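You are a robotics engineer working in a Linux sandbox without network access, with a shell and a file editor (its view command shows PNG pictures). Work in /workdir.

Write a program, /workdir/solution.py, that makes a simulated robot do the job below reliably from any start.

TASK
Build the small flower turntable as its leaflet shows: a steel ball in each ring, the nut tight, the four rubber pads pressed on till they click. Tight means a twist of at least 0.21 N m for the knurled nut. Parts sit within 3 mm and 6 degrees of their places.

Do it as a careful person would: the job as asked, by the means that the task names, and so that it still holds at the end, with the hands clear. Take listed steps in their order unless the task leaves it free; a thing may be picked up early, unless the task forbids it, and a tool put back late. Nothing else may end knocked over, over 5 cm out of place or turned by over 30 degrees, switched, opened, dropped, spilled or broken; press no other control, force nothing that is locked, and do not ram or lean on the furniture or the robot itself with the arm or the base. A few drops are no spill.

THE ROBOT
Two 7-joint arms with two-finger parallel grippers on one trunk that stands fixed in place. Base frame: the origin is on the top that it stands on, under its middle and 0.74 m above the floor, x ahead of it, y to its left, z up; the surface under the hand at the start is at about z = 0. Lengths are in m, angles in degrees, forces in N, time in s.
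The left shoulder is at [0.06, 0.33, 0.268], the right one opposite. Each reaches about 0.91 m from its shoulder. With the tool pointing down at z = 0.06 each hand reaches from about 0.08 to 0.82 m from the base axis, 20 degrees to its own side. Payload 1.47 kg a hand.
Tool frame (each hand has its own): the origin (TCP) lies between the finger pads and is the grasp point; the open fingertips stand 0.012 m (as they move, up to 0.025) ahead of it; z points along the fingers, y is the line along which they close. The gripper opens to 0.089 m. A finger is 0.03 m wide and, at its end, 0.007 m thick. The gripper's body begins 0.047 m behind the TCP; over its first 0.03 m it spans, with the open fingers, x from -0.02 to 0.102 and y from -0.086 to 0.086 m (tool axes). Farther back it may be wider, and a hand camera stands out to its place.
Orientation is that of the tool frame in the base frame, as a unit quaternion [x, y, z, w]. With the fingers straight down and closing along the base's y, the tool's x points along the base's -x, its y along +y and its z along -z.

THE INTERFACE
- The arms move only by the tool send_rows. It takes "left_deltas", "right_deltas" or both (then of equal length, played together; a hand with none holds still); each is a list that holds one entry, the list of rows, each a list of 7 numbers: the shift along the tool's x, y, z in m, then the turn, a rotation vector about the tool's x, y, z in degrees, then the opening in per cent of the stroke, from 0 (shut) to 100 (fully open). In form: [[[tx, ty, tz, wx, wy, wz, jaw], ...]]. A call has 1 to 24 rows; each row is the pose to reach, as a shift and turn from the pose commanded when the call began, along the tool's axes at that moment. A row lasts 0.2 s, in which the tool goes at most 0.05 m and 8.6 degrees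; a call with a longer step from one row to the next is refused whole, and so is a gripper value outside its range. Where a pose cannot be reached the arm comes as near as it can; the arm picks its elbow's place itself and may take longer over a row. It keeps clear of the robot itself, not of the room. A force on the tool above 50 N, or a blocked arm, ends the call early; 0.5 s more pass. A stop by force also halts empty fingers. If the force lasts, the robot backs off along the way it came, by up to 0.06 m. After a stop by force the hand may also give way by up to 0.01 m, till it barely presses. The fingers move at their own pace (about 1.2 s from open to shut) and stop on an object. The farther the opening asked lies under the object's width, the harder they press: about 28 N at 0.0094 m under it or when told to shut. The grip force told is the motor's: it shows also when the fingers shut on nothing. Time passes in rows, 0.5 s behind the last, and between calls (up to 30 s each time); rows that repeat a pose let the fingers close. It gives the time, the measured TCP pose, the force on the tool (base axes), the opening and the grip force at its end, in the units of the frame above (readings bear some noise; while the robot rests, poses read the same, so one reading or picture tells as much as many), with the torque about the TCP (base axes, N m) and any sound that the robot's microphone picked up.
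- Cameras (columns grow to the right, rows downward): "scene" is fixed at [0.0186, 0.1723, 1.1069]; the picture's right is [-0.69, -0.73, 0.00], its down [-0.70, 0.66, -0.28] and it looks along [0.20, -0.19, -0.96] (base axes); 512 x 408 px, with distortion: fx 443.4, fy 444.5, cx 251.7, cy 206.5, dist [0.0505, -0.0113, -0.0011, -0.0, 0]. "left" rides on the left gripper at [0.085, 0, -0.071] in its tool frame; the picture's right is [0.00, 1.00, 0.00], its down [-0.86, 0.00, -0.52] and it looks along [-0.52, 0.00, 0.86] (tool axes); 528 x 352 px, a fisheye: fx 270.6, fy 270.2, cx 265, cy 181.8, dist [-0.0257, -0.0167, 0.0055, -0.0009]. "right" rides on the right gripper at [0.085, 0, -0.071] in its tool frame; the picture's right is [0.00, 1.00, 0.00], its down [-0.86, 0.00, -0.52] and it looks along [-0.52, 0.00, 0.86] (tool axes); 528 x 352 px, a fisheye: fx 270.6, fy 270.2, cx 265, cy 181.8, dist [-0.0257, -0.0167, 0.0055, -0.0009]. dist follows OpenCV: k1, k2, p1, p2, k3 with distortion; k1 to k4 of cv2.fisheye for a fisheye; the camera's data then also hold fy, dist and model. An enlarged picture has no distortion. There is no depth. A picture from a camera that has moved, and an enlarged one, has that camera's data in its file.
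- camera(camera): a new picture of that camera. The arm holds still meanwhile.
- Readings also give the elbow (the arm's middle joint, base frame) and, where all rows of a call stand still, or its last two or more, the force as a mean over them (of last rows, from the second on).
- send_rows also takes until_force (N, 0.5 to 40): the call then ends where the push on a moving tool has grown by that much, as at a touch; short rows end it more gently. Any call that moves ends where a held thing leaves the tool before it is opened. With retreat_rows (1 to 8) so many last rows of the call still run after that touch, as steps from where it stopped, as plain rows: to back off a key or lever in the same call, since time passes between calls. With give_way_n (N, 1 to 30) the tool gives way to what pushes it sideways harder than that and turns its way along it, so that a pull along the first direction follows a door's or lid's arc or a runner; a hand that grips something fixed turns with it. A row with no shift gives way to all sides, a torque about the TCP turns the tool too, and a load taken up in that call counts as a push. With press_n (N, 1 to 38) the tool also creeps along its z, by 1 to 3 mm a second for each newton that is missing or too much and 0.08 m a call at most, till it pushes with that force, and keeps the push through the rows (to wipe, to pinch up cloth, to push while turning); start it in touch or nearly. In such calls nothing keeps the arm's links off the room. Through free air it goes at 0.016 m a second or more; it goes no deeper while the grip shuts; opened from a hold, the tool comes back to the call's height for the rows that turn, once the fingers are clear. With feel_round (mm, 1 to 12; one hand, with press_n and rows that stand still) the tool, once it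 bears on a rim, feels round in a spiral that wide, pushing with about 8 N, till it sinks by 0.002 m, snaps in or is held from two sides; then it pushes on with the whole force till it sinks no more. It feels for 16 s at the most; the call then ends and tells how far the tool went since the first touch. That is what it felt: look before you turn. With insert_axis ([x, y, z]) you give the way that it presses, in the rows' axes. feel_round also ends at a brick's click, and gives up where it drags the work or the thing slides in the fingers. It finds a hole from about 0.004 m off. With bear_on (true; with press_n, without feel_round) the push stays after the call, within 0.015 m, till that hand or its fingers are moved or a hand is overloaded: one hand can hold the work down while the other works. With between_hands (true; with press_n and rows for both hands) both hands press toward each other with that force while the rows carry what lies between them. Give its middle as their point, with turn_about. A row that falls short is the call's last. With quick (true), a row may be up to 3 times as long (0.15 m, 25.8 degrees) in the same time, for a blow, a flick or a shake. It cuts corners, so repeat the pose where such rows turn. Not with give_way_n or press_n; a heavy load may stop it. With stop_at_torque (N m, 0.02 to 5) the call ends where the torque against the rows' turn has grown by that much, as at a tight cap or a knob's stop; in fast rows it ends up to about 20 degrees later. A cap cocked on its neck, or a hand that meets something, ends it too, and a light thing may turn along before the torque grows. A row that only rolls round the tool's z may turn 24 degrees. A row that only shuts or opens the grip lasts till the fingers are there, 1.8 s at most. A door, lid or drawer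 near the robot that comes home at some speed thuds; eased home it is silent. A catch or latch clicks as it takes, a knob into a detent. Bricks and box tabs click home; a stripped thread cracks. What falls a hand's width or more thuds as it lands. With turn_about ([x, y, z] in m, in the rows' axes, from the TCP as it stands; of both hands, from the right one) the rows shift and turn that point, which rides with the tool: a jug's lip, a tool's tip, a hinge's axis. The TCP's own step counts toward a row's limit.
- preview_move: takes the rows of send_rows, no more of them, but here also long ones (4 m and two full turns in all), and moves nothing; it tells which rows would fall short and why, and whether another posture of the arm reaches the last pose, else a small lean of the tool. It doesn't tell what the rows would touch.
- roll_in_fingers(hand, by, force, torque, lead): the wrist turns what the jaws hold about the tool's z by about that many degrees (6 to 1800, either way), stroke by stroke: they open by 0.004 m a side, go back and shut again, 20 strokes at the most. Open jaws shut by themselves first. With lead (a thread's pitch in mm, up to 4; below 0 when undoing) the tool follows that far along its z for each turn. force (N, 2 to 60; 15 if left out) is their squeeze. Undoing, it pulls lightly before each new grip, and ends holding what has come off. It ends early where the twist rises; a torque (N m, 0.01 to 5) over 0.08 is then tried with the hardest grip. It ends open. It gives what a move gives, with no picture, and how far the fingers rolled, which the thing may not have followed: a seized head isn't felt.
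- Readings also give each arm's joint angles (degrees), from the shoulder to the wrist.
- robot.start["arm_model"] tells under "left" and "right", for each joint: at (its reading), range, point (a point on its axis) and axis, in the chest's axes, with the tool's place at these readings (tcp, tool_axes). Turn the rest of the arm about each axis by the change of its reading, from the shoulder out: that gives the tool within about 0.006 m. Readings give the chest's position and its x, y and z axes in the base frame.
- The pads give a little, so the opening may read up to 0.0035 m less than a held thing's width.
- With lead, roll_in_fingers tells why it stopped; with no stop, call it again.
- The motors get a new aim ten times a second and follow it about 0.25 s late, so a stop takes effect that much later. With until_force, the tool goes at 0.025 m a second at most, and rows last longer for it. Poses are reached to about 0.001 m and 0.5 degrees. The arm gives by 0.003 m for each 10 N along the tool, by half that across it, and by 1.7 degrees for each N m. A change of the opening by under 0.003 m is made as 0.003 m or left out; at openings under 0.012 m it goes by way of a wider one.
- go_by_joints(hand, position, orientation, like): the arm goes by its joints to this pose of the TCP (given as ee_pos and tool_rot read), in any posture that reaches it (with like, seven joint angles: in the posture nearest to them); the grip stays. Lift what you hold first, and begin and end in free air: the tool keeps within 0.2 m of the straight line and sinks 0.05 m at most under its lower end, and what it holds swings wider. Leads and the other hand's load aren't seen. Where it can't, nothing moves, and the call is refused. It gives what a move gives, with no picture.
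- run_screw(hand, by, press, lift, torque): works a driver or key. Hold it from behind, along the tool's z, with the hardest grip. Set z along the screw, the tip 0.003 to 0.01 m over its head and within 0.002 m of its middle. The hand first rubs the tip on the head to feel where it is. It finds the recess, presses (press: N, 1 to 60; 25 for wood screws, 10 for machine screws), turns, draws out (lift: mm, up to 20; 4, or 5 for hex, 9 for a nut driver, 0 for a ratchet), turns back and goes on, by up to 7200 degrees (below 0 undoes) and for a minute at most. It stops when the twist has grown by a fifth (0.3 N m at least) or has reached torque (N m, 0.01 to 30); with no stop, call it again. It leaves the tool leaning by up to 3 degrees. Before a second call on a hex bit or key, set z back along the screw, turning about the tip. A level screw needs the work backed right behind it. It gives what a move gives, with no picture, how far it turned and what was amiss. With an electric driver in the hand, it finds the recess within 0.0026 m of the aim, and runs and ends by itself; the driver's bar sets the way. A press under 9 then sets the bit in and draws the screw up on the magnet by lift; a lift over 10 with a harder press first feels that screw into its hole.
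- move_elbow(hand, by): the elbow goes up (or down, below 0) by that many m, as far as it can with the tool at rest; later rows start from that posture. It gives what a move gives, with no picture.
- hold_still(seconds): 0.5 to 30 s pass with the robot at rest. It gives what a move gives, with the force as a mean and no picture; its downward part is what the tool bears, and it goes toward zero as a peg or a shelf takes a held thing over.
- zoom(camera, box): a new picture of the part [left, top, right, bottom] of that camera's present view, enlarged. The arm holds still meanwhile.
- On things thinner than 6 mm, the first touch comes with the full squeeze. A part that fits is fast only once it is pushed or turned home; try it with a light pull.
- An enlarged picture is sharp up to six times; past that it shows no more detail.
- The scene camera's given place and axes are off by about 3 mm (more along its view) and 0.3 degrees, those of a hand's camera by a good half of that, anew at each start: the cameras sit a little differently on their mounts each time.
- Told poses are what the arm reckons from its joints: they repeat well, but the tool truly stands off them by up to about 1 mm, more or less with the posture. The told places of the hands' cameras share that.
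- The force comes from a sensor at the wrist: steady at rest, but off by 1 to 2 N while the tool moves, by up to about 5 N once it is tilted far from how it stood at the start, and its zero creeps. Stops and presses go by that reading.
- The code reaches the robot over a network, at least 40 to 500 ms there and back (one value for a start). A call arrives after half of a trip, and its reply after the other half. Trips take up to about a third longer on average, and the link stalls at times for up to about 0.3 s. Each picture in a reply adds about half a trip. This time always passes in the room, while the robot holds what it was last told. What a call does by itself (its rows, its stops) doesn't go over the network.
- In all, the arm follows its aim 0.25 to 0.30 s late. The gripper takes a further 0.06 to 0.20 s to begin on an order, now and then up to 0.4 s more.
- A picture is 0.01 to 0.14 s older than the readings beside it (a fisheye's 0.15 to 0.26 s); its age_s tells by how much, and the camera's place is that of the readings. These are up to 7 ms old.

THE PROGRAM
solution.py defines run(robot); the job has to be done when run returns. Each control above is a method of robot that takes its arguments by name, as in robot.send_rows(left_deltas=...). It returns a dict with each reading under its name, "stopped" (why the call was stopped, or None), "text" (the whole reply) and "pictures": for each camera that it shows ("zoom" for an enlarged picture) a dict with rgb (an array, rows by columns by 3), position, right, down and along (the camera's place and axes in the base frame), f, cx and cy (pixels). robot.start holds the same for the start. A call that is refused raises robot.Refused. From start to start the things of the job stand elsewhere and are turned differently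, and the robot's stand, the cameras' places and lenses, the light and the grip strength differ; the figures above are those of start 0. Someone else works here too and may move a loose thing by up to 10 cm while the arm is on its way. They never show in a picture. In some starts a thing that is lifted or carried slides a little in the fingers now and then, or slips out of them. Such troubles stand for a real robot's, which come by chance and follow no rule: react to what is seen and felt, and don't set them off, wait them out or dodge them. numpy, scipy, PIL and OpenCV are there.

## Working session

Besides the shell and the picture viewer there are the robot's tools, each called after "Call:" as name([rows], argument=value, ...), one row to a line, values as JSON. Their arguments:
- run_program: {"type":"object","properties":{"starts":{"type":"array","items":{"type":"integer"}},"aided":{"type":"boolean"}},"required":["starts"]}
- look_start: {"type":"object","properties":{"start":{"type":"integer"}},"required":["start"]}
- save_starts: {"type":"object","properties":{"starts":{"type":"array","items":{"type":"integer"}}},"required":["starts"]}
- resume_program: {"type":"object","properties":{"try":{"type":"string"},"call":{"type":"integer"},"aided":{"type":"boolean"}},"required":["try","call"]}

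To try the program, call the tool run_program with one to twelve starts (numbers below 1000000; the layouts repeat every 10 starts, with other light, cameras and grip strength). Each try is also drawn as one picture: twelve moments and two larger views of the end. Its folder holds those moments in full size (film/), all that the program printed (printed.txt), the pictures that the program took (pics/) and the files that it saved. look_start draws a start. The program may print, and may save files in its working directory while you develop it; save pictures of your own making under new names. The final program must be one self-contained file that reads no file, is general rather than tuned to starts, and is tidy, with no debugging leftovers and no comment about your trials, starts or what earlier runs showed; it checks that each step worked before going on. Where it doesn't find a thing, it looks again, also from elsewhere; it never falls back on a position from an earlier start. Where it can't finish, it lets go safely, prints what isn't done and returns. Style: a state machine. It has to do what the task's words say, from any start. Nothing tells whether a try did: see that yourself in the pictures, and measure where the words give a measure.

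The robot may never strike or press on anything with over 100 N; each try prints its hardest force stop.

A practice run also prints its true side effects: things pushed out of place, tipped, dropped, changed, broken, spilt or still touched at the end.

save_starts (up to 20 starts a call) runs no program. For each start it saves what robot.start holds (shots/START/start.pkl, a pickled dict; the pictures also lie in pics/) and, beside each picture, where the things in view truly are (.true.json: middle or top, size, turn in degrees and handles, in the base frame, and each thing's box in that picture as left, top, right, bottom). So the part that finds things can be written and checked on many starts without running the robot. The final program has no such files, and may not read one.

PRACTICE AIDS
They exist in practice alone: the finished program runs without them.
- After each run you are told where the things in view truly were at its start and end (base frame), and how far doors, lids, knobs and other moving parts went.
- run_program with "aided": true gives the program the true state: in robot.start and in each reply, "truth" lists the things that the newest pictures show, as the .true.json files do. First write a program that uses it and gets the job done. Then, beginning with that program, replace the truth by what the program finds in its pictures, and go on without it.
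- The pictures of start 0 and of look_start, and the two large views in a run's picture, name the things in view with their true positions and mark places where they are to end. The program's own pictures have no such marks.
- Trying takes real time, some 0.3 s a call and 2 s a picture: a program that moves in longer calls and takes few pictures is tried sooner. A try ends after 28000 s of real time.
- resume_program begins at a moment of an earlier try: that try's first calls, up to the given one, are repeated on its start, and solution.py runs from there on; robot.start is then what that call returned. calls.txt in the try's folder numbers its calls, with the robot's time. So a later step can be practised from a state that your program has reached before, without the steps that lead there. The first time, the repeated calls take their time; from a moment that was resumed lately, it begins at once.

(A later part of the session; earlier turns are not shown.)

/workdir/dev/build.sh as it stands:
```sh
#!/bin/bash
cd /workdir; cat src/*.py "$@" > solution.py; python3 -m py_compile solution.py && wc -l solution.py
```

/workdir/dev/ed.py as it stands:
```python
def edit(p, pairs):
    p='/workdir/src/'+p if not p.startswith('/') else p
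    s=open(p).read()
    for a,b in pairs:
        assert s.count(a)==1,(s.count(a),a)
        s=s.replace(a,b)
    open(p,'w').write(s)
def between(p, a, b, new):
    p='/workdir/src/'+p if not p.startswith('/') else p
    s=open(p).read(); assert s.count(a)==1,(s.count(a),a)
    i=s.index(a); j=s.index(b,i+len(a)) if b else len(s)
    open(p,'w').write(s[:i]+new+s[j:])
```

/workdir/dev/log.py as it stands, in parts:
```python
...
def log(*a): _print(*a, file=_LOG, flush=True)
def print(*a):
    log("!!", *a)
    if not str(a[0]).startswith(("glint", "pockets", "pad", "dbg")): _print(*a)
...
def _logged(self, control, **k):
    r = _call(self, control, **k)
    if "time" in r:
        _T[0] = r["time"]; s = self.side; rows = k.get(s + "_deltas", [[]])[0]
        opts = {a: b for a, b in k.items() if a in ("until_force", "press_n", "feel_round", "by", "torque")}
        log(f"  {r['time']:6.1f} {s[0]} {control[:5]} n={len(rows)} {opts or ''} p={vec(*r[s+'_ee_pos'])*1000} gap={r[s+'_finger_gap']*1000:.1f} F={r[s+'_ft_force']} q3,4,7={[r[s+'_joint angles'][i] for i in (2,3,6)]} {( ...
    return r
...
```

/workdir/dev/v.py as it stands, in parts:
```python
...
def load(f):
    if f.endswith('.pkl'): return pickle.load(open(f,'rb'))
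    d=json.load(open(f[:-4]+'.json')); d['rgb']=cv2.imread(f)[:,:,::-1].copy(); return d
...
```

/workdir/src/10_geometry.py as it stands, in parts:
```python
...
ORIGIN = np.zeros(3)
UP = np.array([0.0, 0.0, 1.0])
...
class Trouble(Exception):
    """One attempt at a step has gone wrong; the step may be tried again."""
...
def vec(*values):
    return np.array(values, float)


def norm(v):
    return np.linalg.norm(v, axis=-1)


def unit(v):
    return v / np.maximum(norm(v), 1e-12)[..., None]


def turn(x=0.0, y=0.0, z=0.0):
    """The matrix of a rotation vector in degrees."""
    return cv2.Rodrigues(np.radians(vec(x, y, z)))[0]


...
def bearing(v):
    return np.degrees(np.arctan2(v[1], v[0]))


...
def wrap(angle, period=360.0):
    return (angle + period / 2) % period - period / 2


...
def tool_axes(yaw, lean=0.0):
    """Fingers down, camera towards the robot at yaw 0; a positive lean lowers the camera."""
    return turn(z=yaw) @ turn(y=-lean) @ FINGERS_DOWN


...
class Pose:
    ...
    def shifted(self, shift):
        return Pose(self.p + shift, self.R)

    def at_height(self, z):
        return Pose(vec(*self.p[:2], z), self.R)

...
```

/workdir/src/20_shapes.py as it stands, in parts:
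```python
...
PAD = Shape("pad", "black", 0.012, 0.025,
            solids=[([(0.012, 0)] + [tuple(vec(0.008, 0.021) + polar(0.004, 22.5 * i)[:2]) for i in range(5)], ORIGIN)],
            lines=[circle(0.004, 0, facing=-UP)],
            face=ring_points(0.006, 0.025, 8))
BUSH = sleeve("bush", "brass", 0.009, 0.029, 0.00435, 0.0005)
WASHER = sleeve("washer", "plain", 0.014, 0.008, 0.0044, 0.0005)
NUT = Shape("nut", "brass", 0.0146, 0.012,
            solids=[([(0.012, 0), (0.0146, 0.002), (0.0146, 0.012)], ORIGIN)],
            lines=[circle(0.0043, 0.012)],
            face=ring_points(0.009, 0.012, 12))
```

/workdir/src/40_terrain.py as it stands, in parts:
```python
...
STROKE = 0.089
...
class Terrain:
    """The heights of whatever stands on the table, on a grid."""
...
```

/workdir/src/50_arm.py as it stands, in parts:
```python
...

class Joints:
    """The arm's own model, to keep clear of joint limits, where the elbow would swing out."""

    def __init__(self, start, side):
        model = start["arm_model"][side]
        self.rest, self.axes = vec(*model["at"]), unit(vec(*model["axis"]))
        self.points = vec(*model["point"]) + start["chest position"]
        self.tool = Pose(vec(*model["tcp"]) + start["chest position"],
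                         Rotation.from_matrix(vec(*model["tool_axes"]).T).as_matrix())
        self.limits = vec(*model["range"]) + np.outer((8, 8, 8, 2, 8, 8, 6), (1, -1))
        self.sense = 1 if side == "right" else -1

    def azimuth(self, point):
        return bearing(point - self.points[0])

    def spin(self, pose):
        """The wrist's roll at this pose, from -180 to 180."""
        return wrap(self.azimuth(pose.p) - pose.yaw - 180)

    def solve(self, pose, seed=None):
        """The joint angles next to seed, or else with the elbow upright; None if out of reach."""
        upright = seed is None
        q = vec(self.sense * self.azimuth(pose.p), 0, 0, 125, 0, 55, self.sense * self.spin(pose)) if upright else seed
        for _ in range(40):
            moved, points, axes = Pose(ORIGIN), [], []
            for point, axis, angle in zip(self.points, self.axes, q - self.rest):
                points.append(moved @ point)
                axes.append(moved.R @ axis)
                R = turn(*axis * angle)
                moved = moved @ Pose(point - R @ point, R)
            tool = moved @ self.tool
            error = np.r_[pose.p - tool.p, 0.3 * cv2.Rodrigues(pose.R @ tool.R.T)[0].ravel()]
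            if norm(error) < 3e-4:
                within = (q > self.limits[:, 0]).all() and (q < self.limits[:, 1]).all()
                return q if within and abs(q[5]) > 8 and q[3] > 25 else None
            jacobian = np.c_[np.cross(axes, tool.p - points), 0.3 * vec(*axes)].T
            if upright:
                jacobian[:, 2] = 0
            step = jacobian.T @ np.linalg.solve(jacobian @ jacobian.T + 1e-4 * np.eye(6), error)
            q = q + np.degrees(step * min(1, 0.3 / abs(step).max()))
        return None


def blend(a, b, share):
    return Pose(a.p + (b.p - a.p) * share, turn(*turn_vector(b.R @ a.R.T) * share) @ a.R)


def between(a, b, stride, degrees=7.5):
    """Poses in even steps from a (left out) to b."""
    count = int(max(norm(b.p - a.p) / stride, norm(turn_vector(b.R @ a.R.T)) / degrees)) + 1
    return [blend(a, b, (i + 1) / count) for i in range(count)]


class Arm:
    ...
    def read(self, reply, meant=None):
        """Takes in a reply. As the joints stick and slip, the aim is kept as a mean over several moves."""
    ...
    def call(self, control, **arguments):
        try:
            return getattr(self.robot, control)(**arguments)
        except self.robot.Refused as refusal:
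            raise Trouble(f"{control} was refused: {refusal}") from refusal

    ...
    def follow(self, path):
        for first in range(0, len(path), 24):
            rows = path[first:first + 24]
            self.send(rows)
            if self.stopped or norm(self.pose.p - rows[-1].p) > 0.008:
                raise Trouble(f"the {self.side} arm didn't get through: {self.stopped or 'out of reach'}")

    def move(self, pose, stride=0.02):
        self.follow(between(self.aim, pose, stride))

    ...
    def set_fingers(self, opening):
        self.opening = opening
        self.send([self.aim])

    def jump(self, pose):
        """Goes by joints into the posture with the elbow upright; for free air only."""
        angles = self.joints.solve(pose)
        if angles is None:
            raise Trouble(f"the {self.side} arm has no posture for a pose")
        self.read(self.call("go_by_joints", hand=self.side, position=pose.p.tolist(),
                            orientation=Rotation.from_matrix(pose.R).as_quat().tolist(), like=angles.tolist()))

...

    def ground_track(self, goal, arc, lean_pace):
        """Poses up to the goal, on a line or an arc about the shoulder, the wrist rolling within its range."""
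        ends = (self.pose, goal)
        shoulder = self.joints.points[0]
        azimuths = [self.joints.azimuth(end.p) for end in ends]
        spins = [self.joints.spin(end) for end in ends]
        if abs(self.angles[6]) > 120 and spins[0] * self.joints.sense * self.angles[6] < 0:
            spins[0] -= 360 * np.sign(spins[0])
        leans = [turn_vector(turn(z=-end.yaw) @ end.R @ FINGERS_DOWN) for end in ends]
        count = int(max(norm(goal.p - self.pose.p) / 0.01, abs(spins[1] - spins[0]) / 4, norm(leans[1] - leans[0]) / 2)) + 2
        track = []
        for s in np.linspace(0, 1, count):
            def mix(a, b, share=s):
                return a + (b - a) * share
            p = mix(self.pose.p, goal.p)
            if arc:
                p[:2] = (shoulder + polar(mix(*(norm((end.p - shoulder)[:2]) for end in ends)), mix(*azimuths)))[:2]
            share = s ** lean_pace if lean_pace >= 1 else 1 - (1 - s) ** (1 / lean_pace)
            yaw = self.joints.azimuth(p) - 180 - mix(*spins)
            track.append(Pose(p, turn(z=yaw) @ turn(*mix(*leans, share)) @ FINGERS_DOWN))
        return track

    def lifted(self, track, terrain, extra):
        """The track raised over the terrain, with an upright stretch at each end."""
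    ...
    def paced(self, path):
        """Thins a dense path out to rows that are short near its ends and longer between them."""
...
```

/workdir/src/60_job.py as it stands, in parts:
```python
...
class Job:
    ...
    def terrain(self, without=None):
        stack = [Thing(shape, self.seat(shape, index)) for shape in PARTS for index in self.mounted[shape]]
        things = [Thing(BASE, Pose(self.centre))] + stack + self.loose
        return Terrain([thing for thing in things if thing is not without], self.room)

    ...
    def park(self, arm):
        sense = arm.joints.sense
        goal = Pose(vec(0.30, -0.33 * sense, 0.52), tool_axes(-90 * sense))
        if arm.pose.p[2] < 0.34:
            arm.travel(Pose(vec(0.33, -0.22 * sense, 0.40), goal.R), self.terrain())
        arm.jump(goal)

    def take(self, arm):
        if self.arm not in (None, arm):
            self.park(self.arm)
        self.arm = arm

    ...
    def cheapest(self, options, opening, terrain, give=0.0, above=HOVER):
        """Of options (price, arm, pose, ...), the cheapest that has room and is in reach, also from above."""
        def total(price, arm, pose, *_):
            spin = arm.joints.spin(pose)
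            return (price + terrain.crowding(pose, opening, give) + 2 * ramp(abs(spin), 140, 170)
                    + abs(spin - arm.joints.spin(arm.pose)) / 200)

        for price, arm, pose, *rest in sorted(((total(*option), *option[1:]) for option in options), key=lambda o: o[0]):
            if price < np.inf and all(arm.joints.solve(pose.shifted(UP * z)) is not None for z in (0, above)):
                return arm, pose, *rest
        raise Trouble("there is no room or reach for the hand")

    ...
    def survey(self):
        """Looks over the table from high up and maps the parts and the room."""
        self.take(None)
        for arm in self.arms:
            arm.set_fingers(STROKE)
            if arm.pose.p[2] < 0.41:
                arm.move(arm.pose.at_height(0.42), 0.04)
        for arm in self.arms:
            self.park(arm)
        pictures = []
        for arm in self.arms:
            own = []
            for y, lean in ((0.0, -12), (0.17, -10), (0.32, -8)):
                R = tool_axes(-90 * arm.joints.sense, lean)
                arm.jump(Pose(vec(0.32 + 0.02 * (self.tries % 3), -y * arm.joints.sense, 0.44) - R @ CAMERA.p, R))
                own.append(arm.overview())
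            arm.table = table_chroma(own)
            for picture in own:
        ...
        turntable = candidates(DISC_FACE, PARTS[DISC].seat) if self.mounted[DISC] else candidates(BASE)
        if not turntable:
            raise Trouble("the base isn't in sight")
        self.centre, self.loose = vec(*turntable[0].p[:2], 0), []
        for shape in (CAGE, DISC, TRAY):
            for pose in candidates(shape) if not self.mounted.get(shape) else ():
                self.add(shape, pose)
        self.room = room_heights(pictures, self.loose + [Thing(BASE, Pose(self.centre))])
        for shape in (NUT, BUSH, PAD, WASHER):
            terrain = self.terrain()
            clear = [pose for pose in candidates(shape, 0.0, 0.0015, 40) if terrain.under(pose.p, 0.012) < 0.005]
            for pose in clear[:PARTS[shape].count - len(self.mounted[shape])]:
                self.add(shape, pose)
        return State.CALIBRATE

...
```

```bash
cd /workdir; python3 - <<'E'
exec(open('/workdir/dev/ed.py').read())
between('50_arm.py','class Joints:','def blend(','''class Joints:
    """The arm's own model, to keep clear of joint limits and to keep the elbow off a wall at its side."""
    SWIVEL = -25.0      # the first joint's angle less the third's: with this the elbow leans inwards

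    def __init__(self, start, side):
        model = start["arm_model"][side]
        self.rest, self.axes = vec(*model["at"]), unit(vec(*model["axis"]))
        self.points = vec(*model["point"]) + start["chest position"]
        self.tool = Pose(vec(*model["tcp"]) + start["chest position"],
                         Rotation.from_matrix(vec(*model["tool_axes"]).T).as_matrix())
        self.limits = vec(*model["range"]) + np.outer((8, 8, 8, 2, 8, 8, 6), (1, -1))
        self.sense = 1 if side == "right" else -1
        self.elbow_room = 0.45

    def azimuth(self, point):
        return bearing(point - self.points[0])

    def spin(self, pose):
        """The wrist's roll at this pose, from -180 to 180."""
        return wrap(self.azimuth(pose.p) - pose.yaw - 180)

    def chain(self, angles):
        """The tool's pose, a point on each joint's axis, and those axes."""
        moved, points, axes = Pose(ORIGIN), [], []
        for point, axis, angle in zip(self.points, self.axes, angles - self.rest):
            points.append(moved @ point)
            axes.append(moved.R @ axis)
            R = turn(*axis * angle)
            moved = moved @ Pose(point - R @ point, R)
        return moved @ self.tool, vec(*points), vec(*axes)

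    def outreach(self, angles):
        """How far from the robot's middle the elbow's housing stands out to the arm's own side."""
        _, points, axes = self.chain(angles)
        upper_arm, elbow = -self.sense * points[2:4, 1]
        return max(upper_arm + 0.05, elbow + 0.095 * abs(axes[3, 1]) + 0.045 * norm(axes[3, ::2]))

    def solve(self, pose, seed=None, swivel=SWIVEL):
        """The joint angles next to seed, or else with that swivel; None if out of reach."""
        half = self.sense * self.azimuth(pose.p) / 2
        q = vec(half + swivel / 2, 0, half - swivel / 2, 125, 0, 55, self.sense * self.spin(pose)) if seed is None else seed
        for _ in range(40):
            tool, points, axes = self.chain(q)
            error = np.r_[pose.p - tool.p, 0.3 * cv2.Rodrigues(pose.R @ tool.R.T)[0].ravel()]
            if norm(error) < 3e-4:
                within = (q > self.limits[:, 0]).all() and (q < self.limits[:, 1]).all()
                return q if within and abs(q[5]) > 8 and q[3] > 25 else None
            jacobian = np.c_[np.cross(axes, tool.p - points), 0.3 * axes].T
            if seed is None:
                jacobian[:, [0, 2]] = jacobian[:, [0, 2]].mean(1, keepdims=True)
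            step = jacobian.T @ np.linalg.solve(jacobian @ jacobian.T + 1e-4 * np.eye(6), error)
            q = q + np.degrees(step * min(1, 0.3 / abs(step).max()))
        return None

    def allows(self, angles, slack=0.0):
        return angles is not None and self.outreach(angles) < self.elbow_room + slack


''')
between('50_arm.py','    def jump(self','    def ground_track(','''    def jump(self, pose, swivel=Joints.SWIVEL):
        """Goes by joints; for free air only."""
        angles = self.joints.solve(pose, swivel=swivel)
        if angles is None:
            raise Trouble(f"the {self.side} arm has no posture for a pose")
        self.read(self.call("go_by_joints", hand=self.side, position=pose.p.tolist(),
                            orientation=Rotation.from_matrix(pose.R).as_quat().tolist(), like=angles.tolist()))
        if self.stopped:
            raise Trouble(f"the {self.side} arm didn't get through: {self.stopped}")

    @property
    def swivel(self):
        return self.angles[0] - self.angles[2]

    def tuck(self, z):
        """Rises to z and swings the elbow in, having first drawn it away from the side as far as that needs."""
        def outreach(pose):
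            ends = self.joints.solve(pose, swivel=self.swivel), self.joints.solve(pose)
            if any(end is None for end in ends):
                return np.inf
            return max(self.joints.elbow_room, *map(self.joints.outreach, np.linspace(*ends, 8)))

        raised = self.pose.at_height(max(z, self.pose.p[2]))
        pose = min((raised.shifted(vec(0, self.joints.sense * y, 0)) for y in np.arange(0, 0.2, 0.02)), key=outreach)
        if outreach(pose) == np.inf:
            return self.move(raised, 0.04)
        self.jump(pose, self.swivel)
        self.jump(pose)

    def travel(self, goal, terrain):
        """Goes to a pose in free air, over whatever lies between; what is held is carried low."""
        if not self.load and abs(self.swivel - Joints.SWIVEL) > 20 and self.joints.solve(self.pose) is not None:
            self.jump(self.pose)
        slack = max(0.012, self.joints.outreach(self.angles) + 0.002 - self.joints.elbow_room)
        for extra, arc, lean_pace in itertools.product((0, 0.06, 0.14), (0, 1), (1, 4, 0.25)):
            path = self.lifted(self.ground_track(goal, arc, lean_pace), terrain, extra)
            angles = self.angles
            if all(self.joints.allows(angles := self.joints.solve(pose, angles), slack) for pose in path[1::2] + path[-1:]):
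                return self.follow(self.paced(path))
        raise Trouble(f"the {self.side} arm finds no way")

''')
edit('60_job.py',[("all(arm.joints.solve(pose.shifted(UP * z)) is not None for z in (0, above))","all(arm.joints.allows(arm.joints.solve(pose.shifted(UP * z))) for z in (0, above))"),
('''        for arm in self.arms:
            arm.set_fingers(STROKE)
            if arm.pose.p[2] < 0.41:
                arm.move(arm.pose.at_height(0.42), 0.04)
        for arm in self.arms:
            self.park(arm)
''','''        for arm in sorted(self.arms, key=lambda arm: arm.joints.outreach(arm.angles)):
            arm.set_fingers(STROKE)
            arm.tuck(0.42)
            self.park(arm)
'''),
('''        for shape in (NUT, BUSH, PAD, WASHER):
''','''        between_walls = Terrain.YS[self.room[np.searchsorted(Terrain.XS, 0.1)] == 0]
        for arm in self.arms:
            arm.joints.elbow_room = 0.015 + np.max(-arm.joints.sense * between_walls, initial=0.435)
        for shape in (NUT, BUSH, PAD, WASHER):
'''),
('''        self.take(None)
        print("Not done''','''        try:
            self.take(None)
        except Trouble as trouble:
            print(f"While parking: {trouble}.")
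        print("Not done'''),
])
edit('/workdir/dev/log.py',[("q3,4,7={[r[s+'_joint angles'][i] for i in (2,3,6)]}","sw={r[s+'_joint angles'][0]-r[s+'_joint angles'][2]:.0f} q4,7={[round(r[s+'_joint angles'][i]) for i in (3,6)]} out={self.joints.outreach(vec(*r[s+'_joint angles'])):.3f}"),
("(r['stopped'] or '')[:90]","(r['stopped'] or '').replace('the force on the tool changed by as much as was asked','TOUCH')[:90]")])
E
cat > /tmp/b.py <<'E'
exec(open('/workdir/dev/v.py').read())
for s in [*range(7),*range(8,20)]:
    st=pickle.load(open(f'/workdir/shots/{s}/start.pkl','rb')); o=''
    class Rb: start=st
    st.setdefault('stopped',None)
    for side in ('right','left'):
        a=Arm(Rb,side); seq=[a.angles]; ps=[]
        def jump(pose,swivel=Joints.SWIVEL): seq.append(a.joints.solve(pose,swivel=swivel)); ps.append(pose.p)
        a.jump=jump; a.tuck(0.42); sn=a.joints.sense
        jump(Pose(vec(0.30,-0.33*sn,0.52),tool_axes(-90*sn)))
        o+=f"{side[0]} dy {ps[0][1]-a.pose.p[1]:.2f} "+str(np.array([a.joints.outreach(seq[0])]+[max(map(a.joints.outreach,np.linspace(p,q,10))) for p,q in zip(seq,seq[1:])]).round(3))+f" dq {abs(seq[1]-seq[0]).max():.0f} J7 {seq[1][6]:.0f} {seq[2][6]:.0f}| "
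    print(s,o)
E
python3 /tmp/b.py
```

```text
0 r dy 0.06 [0.469 0.469 0.445 0.413] dq 32 J7 -150 -157| l dy -0.08 [0.501 0.501 0.439 0.413] dq 24 J7 -135 -144| Traceback (most recent call last):
  File "<string>", line 668, in call
AttributeError: type object 'Rb' has no attribute 'send_rows'

During handling of the above exception, another exception occurred:

Traceback (most recent call last):
  File "/tmp/b.py", line 9, in <module>
    a.jump=jump; a.tuck(0.42); sn=a.joints.sense
                 ~~~~~~^^^^^^
  File "<string>", line 733, in tuck
  File "<string>", line 686, in move
  File "<string>", line 681, in follow
  File "<string>", line 676, in send
  File "<string>", line 669, in call
AttributeError: type object 'Rb' has no attribute 'Refused'
```

```bash
cd /workdir; python3 - <<'E'
exec(open('/workdir/dev/ed.py').read())
edit('50_arm.py',[("        if outreach(pose) == np.inf:\n","        if self.joints.allows(self.angles, -0.02) or outreach(pose) == np.inf:\n")])
E
sed -i 's/a.jump=jump;/a.jump=jump; a.move=lambda pose,s:(seq.append(a.angles),seq.append(a.angles),ps.append(pose.p));/' /tmp/b.py; python3 /tmp/b.py
```

```text
0 r dy 0.06 [0.469 0.469 0.445 0.413] dq 32 J7 -150 -157| l dy -0.08 [0.501 0.501 0.439 0.413] dq 24 J7 -135 -144| 
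1 r dy 0.00 [0.304 0.304 0.304 0.392] dq 0 J7 156 156| l dy 0.00 [0.394 0.394 0.394 0.417] dq 0 J7 -142 -142| 
2 r dy 0.00 [0.311 0.311 0.311 0.392] dq 0 J7 146 146| l dy 0.00 [0.375 0.375 0.375 0.426] dq 0 J7 -139 -139| 
3 r dy 0.00 [0.389 0.389 0.389 0.392] dq 0 J7 161 161| l dy 0.00 [0.4   0.4   0.4   0.416] dq 0 J7 -145 -145| 
4 r dy 0.00 [0.313 0.313 0.313 0.392] dq 0 J7 115 115| l dy 0.00 [0.352 0.352 0.352 0.425] dq 0 J7 -134 -134| 
5 r dy 0.00 [0.32  0.32  0.32  0.392] dq 0 J7 153 153| l dy 0.00 [0.381 0.381 0.381 0.434] dq 0 J7 -132 -132| 
6 r dy 0.00 [0.347 0.347 0.347 0.392] dq 0 J7 143 143| l dy 0.00 [0.343 0.343 0.343 0.424] dq 0 J7 -132 -132| 
8 r dy 0.00 [0.455 0.455 0.442 0.414] dq 26 J7 -150 -156| l dy -0.04 [0.476 0.476 0.445 0.414] dq 32 J7 -148 -154| 
9 r dy 0.16 [0.522 0.522 0.448 0.413] dq 34 J7 -142 -150| l dy 0.00 [0.455 0.455 0.446 0.414] dq 24 J7 -153 -159| 
10 r dy 0.08 [0.535 0.535 0.446 0.414] dq 24 J7 -142 -150| l dy -0.06 [0.499 0.499 0.447 0.413] dq 28 J7 -136 -146| 
11 r dy 0.00 [0.305 0.305 0.305 0.392] dq 0 J7 154 154| l dy 0.00 [0.406 0.406 0.406 0.418] dq 0 J7 -150 -150| 
12 r dy 0.00 [0.3   0.3   0.3   0.392] dq 0 J7 146 146| l dy 0.00 [0.381 0.381 0.381 0.434] dq 0 J7 -132 -132| 
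13 r dy 0.18 [0.524 0.524 0.444 0.413] dq 35 J7 -140 -148| l dy 0.00 [0.422 0.422 0.422 0.438] dq 0 J7 -140 -140| 
14 r dy 0.00 [0.324 0.324 0.324 0.392] dq 0 J7 116 116| l dy 0.00 [0.38  0.38  0.38  0.434] dq 0 J7 -132 -132| 
15 r dy 0.00 [0.346 0.346 0.346 0.392] dq 0 J7 146 146| l dy 0.00 [0.391 0.391 0.391 0.425] dq 0 J7 -142 -142| 
16 r dy 0.00 [0.36  0.36  0.36  0.392] dq 0 J7 148 148| l dy 0.00 [0.369 0.369 0.369 0.422] dq 0 J7 -136 -136| 
17 r dy 0.00 [0.441 0.443 0.443 0.443] dq 31 J7 166 166| l dy 0.00 [0.367 0.367 0.367 0.425] dq 0 J7 -137 -137| 
18 r dy 0.04 [0.485 0.485 0.449 0.413] dq 26 J7 -138 -147| l dy -0.08 [0.497 0.497 0.441 0.414] dq 32 J7 -149 -155| 
19 r dy 0.12 [0.558 0.558 0.447 0.413] dq 24 J7 -140 -149| l dy -0.02 [0.462 0.462 0.442 0.413] dq 23 J7 -141 -148| 
```

```bash
cd /workdir; python3 - <<'E'
exec(open('/workdir/dev/ed.py').read())
edit('60_job.py',[("key=lambda arm: arm.joints.outreach(arm.angles)):","key=lambda arm: arm.joints.outreach(arm.angles), reverse=self.tries % 2):")])
E
dev/build.sh dev/log.py
```

```text
1470 solution.py
```

Call:
run_program(starts=[20,28,23,24])

```text
start 20: the program ran to its end; ended at 671 s after 340 calls; force stops 0; side effects: none; picture: runs/020_start20/film.png
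truly, at the start (base frame, m): green spindle base middle [0.258, 0.118, 0.035], turned -81.0 degrees; brass bush middle [0.428, 0.004, 0.015], turned -106.0 degrees; ball cage middle [0.259, -0.103, 0.005], turned -79.0 degrees; steel ball middle [0.149, -0.256, 0.019], turned -95.0 degrees; steel ball middle [0.191, -0.26, 0.019], turned -95.0 degrees; steel ball middle [0.233, -0.263, 0.019], turned -95.0 degrees; steel ball middle [0.275, -0.267, 0.019], turned -95.0 degrees; steel ball middle [0.146, -0.298, 0.019], turned -95.0 degrees; steel ball middle [0.188, -0.302, 0.019], turned -95.0 degrees; steel ball middle [0.229, -0.305, 0.019], turned -95.0 degrees; steel ball middle [0.271, -0.309, 0.019], turned -95.0 degrees; plywood disc middle [0.265, 0.382, 0.012], turned -100.0 degrees; thick washer middle [0.422, -0.065, 0.004], turned -100.0 degrees; knurled nut middle [0.429, -0.149, 0.006], turned -58.0 degrees; rubber pad middle [0.402, 0.201, 0.013], turned -77.0 degrees; rubber pad middle [0.446, 0.329, 0.013], turned -95.0 degrees
truly, at the end (base frame, m): green spindle base middle [0.258, 0.118, 0.035], turned -81.0 degrees; brass bush middle [0.258, 0.119, 0.035], turned -72.0 degrees; ball cage middle [0.258, 0.12, 0.025], turned -60.0 degrees; steel ball middle [0.149, -0.257, 0.019], turned -95.0 degrees; steel ball middle [0.206, 0.09, 0.028], turned -57.0 degrees; steel ball middle [0.274, 0.178, 0.028], turned -30.0 degrees; steel ball middle [0.316, 0.103, 0.028], turned -49.0 degrees; steel ball middle [0.145, -0.299, 0.019], turned -96.0 degrees; steel ball middle [0.288, 0.067, 0.028], turned -4.0 degrees; steel ball middle [0.2, 0.136, 0.028], turned -76.0 degrees; steel ball middle [0.243, 0.062, 0.028], turned -38.0 degrees;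 plywood disc middle [0.265, 0.382, 0.012], turned -100.0 degrees; thick washer middle [0.422, -0.065, 0.004], turned -100.0 degrees; knurled nut middle [0.429, -0.149, 0.006], turned -58.0 degrees; rubber pad middle [0.402, 0.201, 0.013], turned -77.0 degrees; rubber pad middle [0.446, 0.329, 0.013], turned -95.0 degrees
APPROACH: the left arm didn't get through: stopped in row 24 (left hand): the arm was blocked (arm near the other arm); the commanded pose is now the measured one.
APPROACH: the left arm didn't get through: out of reach.
APPROACH: the left arm didn't get through: out of reach.
APPROACH: the right arm finds no way.
APPROACH: the left arm didn't get through: stopped in row 24 (left hand): the arm was blocked (arm near the other arm); the commanded pose is now the measured one.
APPROACH: the left arm didn't get through: out of reach.
APPROACH: the right arm finds no way.
APPROACH: the left arm didn't get through: stopped in row 23 (left hand): the arm was blocked (arm near the other arm); the commanded pose is now the measured one.
APPROACH: the left arm didn't get through: out of reach.
Not done: ball (2 to go), disc (1 to go), washer (1 to go), nut (1 to go), pad (4 to go), tightening the nut, pressing the pads home.

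start 28: the program ran to its end; ended at 903 s after 436 calls; force stops 0; side effects: none; picture: runs/020_start28/film.png
truly, at the start (base frame, m): green spindle base middle [0.24, 0.13, 0.035], turned -93.0 degrees; brass bush middle [0.428, -0.002, 0.015], turned -87.0 degrees; ball cage middle [0.228, -0.09, 0.005], turned -86.0 degrees; steel ball middle [0.254, -0.252, 0.019], turned -74.0 degrees; steel ball middle [0.294, -0.24, 0.019], turned -74.0 degrees; steel ball middle [0.334, -0.229, 0.019], turned -74.0 degrees; steel ball middle [0.374, -0.217, 0.019], turned -74.0 degrees; steel ball middle [0.265, -0.293, 0.019], turned -74.0 degrees; steel ball middle [0.306, -0.281, 0.019], turned -74.0 degrees; steel ball middle [0.346, -0.269, 0.019], turned -74.0 degrees; steel ball middle [0.386, -0.257, 0.019], turned -74.0 degrees; plywood disc middle [0.28, 0.356, 0.012], turned -93.0 degrees; thick washer middle [0.347, -0.052, 0.004], turned -115.0 degrees; knurled nut middle [0.41, -0.131, 0.006], turned -94.0 degrees; rubber pad middle [0.389, 0.207, 0.013], turned -98.0 degrees; rubber pad middle [0.428, 0.328, 0.013], turned -76.0 degrees
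truly, at the end (base frame, m): green spindle base middle [0.239, 0.13, 0.035], turned -93.0 degrees; brass bush middle [0.239, 0.13, 0.034], turned -141.0 degrees; ball cage middle [0.24, 0.13, 0.025], turned -78.0 degrees; plywood disc middle [0.238, 0.13, 0.047], turned -169.0 degrees; thick washer middle [0.239, 0.13, 0.053], turned -64.0 degrees; knurled nut middle [0.239, 0.13, 0.063], turned -71.0 degrees; rubber pad middle [0.293, 0.094, 0.061], turned -113.0 degrees; rubber pad middle [0.202, 0.075, 0.061], turned -142.0 degrees; rubber pad middle [0.275, 0.185, 0.061], turned -133.0 degrees; rubber pad middle [0.183, 0.167, 0.061], turned -139.0 degrees; potted bay middle [0.294, -0.497, 0.253], turned 0.0 degrees; bay pot middle [0.3, -0.508, 0.138], turned 0.0 degrees
The turntable is built.

start 23: the program ran to its end; ended at 432 s after 231 calls; force stops 0; side effects: none; picture: runs/020_start23/film.png
truly, at the start (base frame, m): green spindle base middle [0.244, 0.066, 0.035], turned -98.0 degrees; brass bush middle [0.389, -0.062, 0.015], turned -69.0 degrees; ball cage middle [0.159, -0.139, 0.005], turned -82.0 degrees; steel ball middle [0.209, -0.354, 0.019], turned -61.0 degrees; steel ball middle [0.245, -0.334, 0.019], turned -61.0 degrees; steel ball middle [0.282, -0.313, 0.019], turned -61.0 degrees; steel ball middle [0.319, -0.293, 0.019], turned -61.0 degrees; steel ball middle [0.229, -0.391, 0.019], turned -61.0 degrees; steel ball middle [0.266, -0.371, 0.019], turned -61.0 degrees; steel ball middle [0.302, -0.35, 0.019], turned -61.0 degrees; steel ball middle [0.339, -0.33, 0.019], turned -61.0 degrees; plywood disc middle [0.234, 0.31, 0.012], turned -85.0 degrees; thick washer middle [0.329, -0.2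, 0.004], turned -79.0 degrees; knurled nut middle [0.383, -0.193, 0.006], turned -65.0 degrees; rubber pad middle [0.454, 0.203, 0.013], turned -66.0 degrees; rubber pad middle [0.379, 0.225, 0.013], turned -126.0 degrees
truly, at the end (base frame, m): green spindle base middle [0.244, 0.066, 0.035], turned -98.0 degrees; brass bush middle [0.244, 0.067, 0.035], turned 113.0 degrees; ball cage middle [0.244, 0.068, 0.025], turned -66.0 degrees; steel ball middle [0.21, -0.355, 0.019], turned -61.0 degrees; steel ball middle [0.189, 0.044, 0.028], turned -47.0 degrees; steel ball middle [0.223, 0.012, 0.028], turned -10.0 degrees; steel ball middle [0.265, 0.124, 0.028], turned -8.0 degrees; steel ball middle [0.23, -0.392, 0.019], turned -61.0 degrees; steel ball middle [0.269, 0.013, 0.028], turned 14.0 degrees; steel ball middle [0.188, 0.089, 0.028], turned 5.0 degrees; steel ball middle [0.3, 0.047, 0.028], turned -6.0 degrees; plywood disc middle [0.234, 0.31, 0.012], turned -85.0 degrees; thick washer middle [0.329, -0.2, 0.004], turned -79.0 degrees; knurled nut middle [0.383, -0.193, 0.006], turned -65.0 degrees; rubber pad middle [0.454, 0.203, 0.013], turned -66.0 degrees; rubber pad middle [0.379, 0.225, 0.013], turned -126.0 degrees
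APPROACH: there is no room or reach for the hand.
APPROACH: there is no room or reach for the hand.
APPROACH: there is no room or reach for the hand.
SURVEY: the right arm finds no way.
APPROACH: there is no room or reach for the hand.
APPROACH: there is no room or reach for the hand.
SURVEY: the right arm finds no way.
APPROACH: there is no room or reach for the hand.
APPROACH: there is no room or reach for the hand.
While parking: the right arm finds no way.
Not done: ball (2 to go), disc (1 to go), washer (1 to go), nut (1 to go), pad (4 to go), tightening the nut, pressing the pads home.

start 24: the program ran to its end; ended at 965 s after 429 calls; force stops 0; side effects: none; picture: runs/020_start24/film.png
truly, at the start (base frame, m): green spindle base middle [0.372, -0.048, 0.035], turned -85.0 degrees; brass bush middle [0.415, -0.186, 0.015], turned -83.0 degrees; ball cage middle [0.31, -0.25, 0.005], turned -90.0 degrees; steel ball middle [0.184, -0.368, 0.019], turned -93.0 degrees; steel ball middle [0.226, -0.37, 0.019], turned -93.0 degrees; steel ball middle [0.268, -0.372, 0.019], turned -93.0 degrees; steel ball middle [0.31, -0.374, 0.019], turned -93.0 degrees; steel ball middle [0.182, -0.41, 0.019], turned -93.0 degrees; steel ball middle [0.224, -0.412, 0.019], turned -93.0 degrees; steel ball middle [0.266, -0.414, 0.019], turned -93.0 degrees; steel ball middle [0.308, -0.416, 0.019], turned -93.0 degrees; plywood disc middle [0.268, 0.209, 0.012], turned -85.0 degrees; thick washer middle [0.445, -0.231, 0.004], turned -74.0 degrees; knurled nut middle [0.45, -0.287, 0.006], turned -112.0 degrees; rubber pad middle [0.423, 0.135, 0.013], turned -79.0 degrees; rubber pad middle [0.415, 0.199, 0.013], turned -103.0 degrees
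truly, at the end (base frame, m): green spindle base middle [0.371, -0.048, 0.035], turned -85.0 degrees; ball cage middle [0.372, -0.048, 0.025], turned -60.0 degrees; plywood disc middle [0.37, -0.048, 0.047], turned -104.0 degrees; thick washer middle [0.371, -0.048, 0.053], turned -42.0 degrees; knurled nut middle [0.371, -0.048, 0.063], turned -123.0 degrees; rubber pad middle [0.404, -0.104, 0.061], turned -107.0 degrees; rubber pad middle [0.337, 0.009, 0.061], turned -132.0 degrees; rubber pad middle [0.427, -0.014, 0.061], turned -106.0 degrees; rubber pad middle [0.314, -0.081, 0.061], turned -100.0 degrees; potted bay middle [0.344, -0.647, 0.253], turned 0.0 degrees
MOUNT: the nut slipped out of the fingers.
The turntable is built.
```

```bash
cd /workdir; R=runs/020_start20; n=$(grep -n "blocked" $R/log.txt | head -1 | cut -d: -f1); sed -n "$((n-4)),$((n+3))p" $R/log.txt | cut -c1-190; grep -n -A3 "== pick ball" $R/log.txt | grep TOUCH | cut -c1-140;  grep -n -B3 "out of reach\|no way" $R/log.txt | cut -c1-150 | head -24; R=runs/020_start23;  grep -n -A3 "== pick ball" $R/log.txt | grep TOUCH | cut -c1-140; grep -n -B4 "no way" $R/log.txt | cut -c1-150 | head -7; R=runs/020_start24; grep -n -B14 -A32 "slipped" $R/log.txt | cut -c1-170
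```

```text
    glint 0.76 at [242.87  60.41  20.88]
    glint 0.79 at [288.4   66.41  20.88]
    glint 0.74 at [316.35 102.84  20.88]
== approach ball t=390.4
   396.4 l send_ n=24  p=[ 150.  -237.3  326.2] gap=28.0 F=[-1.1, -1.0, -2.1] sw=-168 q4,7=[65, 55] out=0.203 stopped in row 24 (left hand): the arm was blocked (arm near the other arm); the
!! APPROACH: the left arm didn't get through: stopped in row 24 (left hand): the arm was blocked (arm near the other arm); the commanded pose is now the measured one.
== recover ball t=396.4
== calibrate ball t=396.4
167-   236.0 r send_ n=11 {'until_force': 3.0} p=[ 267.3 -311.5   39.6] gap=28.5 F=[0.1, 0.0, 0.5] sw=-54 q4,7=[175, -13] out=0.373 stopped 
236-   299.0 r send_ n=11 {'until_force': 3.0} p=[ 224.4 -308.4   40.7] gap=27.5 F=[-0.1, 0.8, 1.0] sw=-41 q4,7=[178, -16] out=0.383 stopped
268-   327.9 r send_ n=11 {'until_force': 3.0} p=[ 189.1 -262.1   41.8] gap=28.5 F=[-0.1, 0.2, 0.9] sw=-26 q4,7=[178, 7] out=0.411 stopped i
363-    glint 0.78 at [315.8  103.05  20.88]
364-== approach ball t=403.5
365-   407.6 l send_ n=20  p=[ 150.3 -239.3  303.6] gap=28.0 F=[0.1, -0.6, -0.3] sw=-29 q4,7=[79, 99] out=0.297  
366:!! APPROACH: the left arm didn't get through: out of reach.
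--
380-    glint 0.77 at [316.21 103.17  20.88]
381-== approach ball t=411.6
382-   415.7 l send_ n=20  p=[ 151.6 -241.6  300.1] gap=28.0 F=[-0.6, -1.1, -1.2] sw=-30 q4,7=[78, 100] out=0.295  
383:!! APPROACH: the left arm didn't get through: out of reach.
--
462-    fit#69 ball block score 0.97 at [ 208.24 -286.5     0.89] moved [0.2  0.01 0.89] yaw 84.1 tilt 0.0
463-    glint 0.09 at [ 185.19 -305.23   11.  ]
464-== approach ball t=505.7
465:!! APPROACH: the right arm finds no way.
--
514-    glint 0.78 at [315.98 103.52  20.88]
515-== approach ball t=536.7
516-   540.8 l send_ n=20  p=[ 151.7 -241.   302.1] gap=28.0 F=[0.1, -0.2, -1.2] sw=-184 q4,7=[76, 67] out=0.234  
517:!! APPROACH: the left arm didn't get through: out of reach.
--
597-    fit#85 ball block score 0.95 at [ 207.75 -286.13    0.67] moved [1.12 0.08 0.67] yaw 84.1 tilt 0.0
598-    glint 0.08 at [ 184.71 -304.87   11.  ]
599-== approach ball t=627.7
600:!! APPROACH: the right arm finds no way.
154-   231.4 r send_ n=11 {'until_force': 3.0} p=[ 339.5 -329.2   39. ] gap=28.1 F=[0.0, 0.1, 1.3] sw=-43 q4,7=[167, -96] out=0.404 stopped 
221-   296.9 r send_ n=11 {'until_force': 3.0} p=[ 303.6 -350.4   38.8] gap=28.3 F=[-0.2, 0.3, 0.7] sw=-7 q4,7=[174, -96] out=0.422 stopped 
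255-   331.6 r send_ n=11 {'until_force': 3.0} p=[ 284.1 -313.9   38.9] gap=28.3 F=[0.0, -0.4, 0.8] sw=-37 q4,7=[177, -60] out=0.393 stopped
288-   362.8 r send_ n=11 {'until_force': 3.0} p=[ 267.4 -370.    42.8] gap=28.3 F=[0.0, -0.2, 0.5] sw=-59 q4,7=[174, -55] out=0.373 stopped
322-   396.1 r send_ n=11 {'until_force': 3.0} p=[ 243.8 -335.6   41.6] gap=27.6 F=[-0.1, -0.1, 0.7] sw=-41 q4,7=[178, -40] out=0.384 stoppe
382-== approach ball t=423.4
383-!! APPROACH: there is no room or reach for the hand.
384-== recover ball t=423.4
385-== survey ball t=423.4
386:!! SURVEY: the right arm finds no way.
--
417-== approach ball t=427.6
456-    fit#77 disc score 1.00 at [370.63 -47.    36.56] moved [ 0.   -0.02 -0.16] yaw -103.9 tilt 0.0
457-    fit#78 washer score 0.65 at [369.85 -48.23  49.23] moved [-0.77 -1.23 -0.49] yaw -0.0 tilt 0.0
458-== approach nut t=552.4
459-   556.5 r send_ n=12  p=[ 448.  -287.1   84.4] gap=42.0 F=[0.3, -0.1, -0.3] sw=-36 q4,7=[144, -94] out=0.423  
460-    fit#79 nut score 0.96 at [ 449.71 -286.56    0.59] moved [-0.19 -0.06  0.59] yaw -0.0 tilt 0.0
461-== pick nut t=556.5
462-   558.7 r send_ n=4  p=[ 449.8 -285.8   38.2] gap=42.0 F=[0.0, 0.0, -0.3] sw=-34 q4,7=[145, -90] out=0.433  
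463-   559.8 r send_ n=1  p=[ 449.7 -287.    39.6] gap=42.0 F=[0.0, 0.0, -0.3] sw=-35 q4,7=[145, -90] out=0.433  
464-   562.6 r send_ n=11 {'until_force': 3.0} p=[ 450.  -286.4   23.9] gap=42.0 F=[0.1, -0.2, -0.2] sw=-33 q4,7=[145, -88] out=0.437 stopped in row 10 (right hand): TOUC
465-   563.7 r send_ n=1  p=[ 449.8 -287.6   26.1] gap=42.0 F=[0.0, -0.1, -0.4] sw=-33 q4,7=[145, -88] out=0.436  
466-   565.1 r send_ n=1  p=[ 450.  -287.5   26.1] gap=29.3 F=[0.1, -0.2, -0.1] sw=-33 q4,7=[145, -88] out=0.436  
467-   566.4 r send_ n=2  p=[ 449.5 -287.1   42.4] gap=28.9 F=[0.0, 0.1, 0.0] sw=-34 q4,7=[145, -90] out=0.432  
468-== mount nut t=566.4
469-   567.5 r send_ n=14  p=[ 448.7 -284.3   44.7] gap=18.8 F=[0.0, -0.1, -0.2] sw=-34 q4,7=[145, -89] out=0.431 stopped in row 1 (right hand): the held thing left the t
470:!! MOUNT: the nut slipped out of the fingers.
471-== recover nut t=567.5
472-   569.0 r send_ n=1  p=[ 448.9 -284.2   44.7] gap=26.8 F=[0.0, -0.1, -0.4] sw=-34 q4,7=[145, -89] out=0.431  
473-   571.5 r send_ n=8  p=[ 448.2 -284.4  140.7] gap=26.8 F=[0.1, 0.1, -0.3] sw=-34 q4,7=[141, -96] out=0.414  
474-== calibrate nut t=571.5
475-== inspect nut t=571.5
476-   574.6 r send_ n=11  p=[370.8 -46.6 160.3] gap=26.8 F=[0.1, 0.0, -0.3] sw=-30 q4,7=[134, -95] out=0.398  
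477-    fit#80 disc score 1.00 at [370.48 -47.33  36.51] moved [-0.15 -0.33 -0.21] yaw -104.0 tilt 0.0
478-    fit#81 nut score 0.35 at [370.23 -47.67  57.76] moved [-0.24 -0.34  0.04] yaw -0.0 tilt 0.0
479-== approach nut t=574.6
480-== search nut t=574.6
481-   578.9 r send_ n=14  p=[ 449.8 -350.8  329.5] gap=26.8 F=[-0.2, 0.0, -0.3] sw=-21 q4,7=[117, -105] out=0.420  
482-   581.0 r send_ n=1  p=[ 449.7 -350.4  329.1] gap=88.7 F=[-0.3, 0.0, -0.4] sw=-21 q4,7=[117, -105] out=0.420  
483-    fit#82 nut score 0.87 at [ 448.9  -287.27    0.29] moved [0.2  0.13 0.29] yaw 0.0 tilt 0.0
484-== approach nut t=581.0
485-   585.4 r send_ n=10  p=[ 448.6 -286.5   86. ] gap=42.4 F=[0.0, 0.0, -0.2] sw=-27 q4,7=[144, -94] out=0.423  
486-    fit#83 nut score 0.96 at [ 448.78 -286.76    0.6 ] moved [-0.12 -0.19  0.31] yaw 0.0 tilt 0.0
487-== pick nut t=585.4
488-   587.6 r send_ n=4  p=[ 448.3 -286.4   38.5] gap=42.4 F=[0.1, -0.1, -0.1] sw=-26 q4,7=[146, -90] out=0.430  
489-   588.6 r send_ n=1  p=[ 449.7 -287.6   40. ] gap=42.4 F=[0.1, -0.1, -0.3] sw=-26 q4,7=[145, -90] out=0.430  
490-   589.7 r send_ n=1  p=[ 449.6 -287.5   39.9] gap=42.4 F=[0.0, 0.0, -0.3] sw=-26 q4,7=[145, -90] out=0.430  
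491-   592.6 r send_ n=11 {'until_force': 3.0} p=[ 449.1 -287.2   24. ] gap=42.4 F=[0.2, -0.1, 0.2] sw=-25 q4,7=[146, -89] out=0.432 stopped in row 10 (right hand): TOUCH
492-   593.6 r send_ n=1  p=[ 448.7 -286.    26.1] gap=42.4 F=[0.0, 0.0, -0.3] sw=-25 q4,7=[145, -89] out=0.432  
493-   595.8 r send_ n=1  p=[ 448.9 -286.    26.2] gap=27.6 F=[0.2, 0.0, 0.0] sw=-26 q4,7=[145, -90] out=0.432  
494-   597.1 r send_ n=2  p=[ 448.7 -286.    41.7] gap=27.6 F=[0.2, -0.1, -0.9] sw=-27 q4,7=[145, -92] out=0.430  
495-== mount nut t=597.1
496-   600.8 r send_ n=14  p=[370.4 -47.  125. ] gap=27.6 F=[0.2, -0.1, -0.9] sw=-25 q4,7=[136, -60] out=0.396  
497-   601.9 r send_ n=1  p=[370.4 -47.  124.8] gap=27.6 F=[0.1, -0.2, -0.8] sw=-25 q4,7=[136, -60] out=0.396  
498-    fit#84 nut score 0.98 at [369.64 -47.39  99.46] moved [-0.75  0.39 -0.16] yaw 0.9 tilt 0.2
499-    fit#85 pin score 0.82 at [370.52 -48.04  69.72] moved [ 0.05 -0.71  0.  ] yaw 0.0 tilt 0.0
500-   603.7 r send_ n=2  p=[371.7 -47.5  97.8] gap=27.6 F=[0.2, -0.1, -0.6] sw=-25 q4,7=[138, -58] out=0.393  
501-   605.7 r send_ n=6 {'until_force': 4.0} p=[371.2 -47.9  90.5] gap=27.6 F=[0.0, -0.3, 0.4] sw=-25 q4,7=[138, -57] out=0.392 stopped in row 6 (right hand): TOUCH; the
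502-== tighten nut t=605.7
```

```bash
cd /workdir; python3 - <<'E'
import cv2,numpy as np
ims=[cv2.imread(f'/workdir/runs/020_start{s}/terrain.png')[50:,100:700] for s in (20,23,24,28)]
cv2.imwrite('/tmp/m.png',np.vstack([np.hstack(ims[:2]),np.hstack(ims[2:])]))
E
R=runs/020_start23; sed -n 366,392p $R/log.txt | grep -v glint | cut -c1-170
```

```text
== approach ball t=421.6
!! APPROACH: there is no room or reach for the hand.
== recover ball t=421.6
== calibrate ball t=421.6
== inspect ball t=421.6
   423.4 r send_ n=1  p=[244.8  65.7 160.4] gap=24.5 F=[-0.3, -0.1, 0.1] sw=-25 q4,7=[130, 19] out=0.383  
    fit#61 base score 0.84 at [244.61  65.99   0.7 ] moved [-0.01  0.41 -0.02] yaw -0.2 tilt 0.0
    fit#62 cage score 0.86 at [244.97  67.61  20.57] moved [ 0.36  1.61 -0.15] yaw 24.2 tilt 0.0
== approach ball t=423.4
!! APPROACH: there is no room or reach for the hand.
== recover ball t=423.4
== survey ball t=423.4
!! SURVEY: the right arm finds no way.
== recover ball t=423.4
== calibrate ball t=423.4
== inspect ball t=423.4
   425.6 r send_ n=1  p=[244.7  65.8 160.4] gap=24.5 F=[-0.1, 0.1, 0.2] sw=-25 q4,7=[130, 19] out=0.383  
    fit#63 base score 0.84 at [244.6   66.04   0.7 ] moved [-0.01  0.05 -0.02] yaw -0.6 tilt 0.0
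    fit#64 cage score 0.85 at [244.96  67.66  20.56] moved [ 0.36  1.61 -0.16] yaw 24.2 tilt 0.0
```

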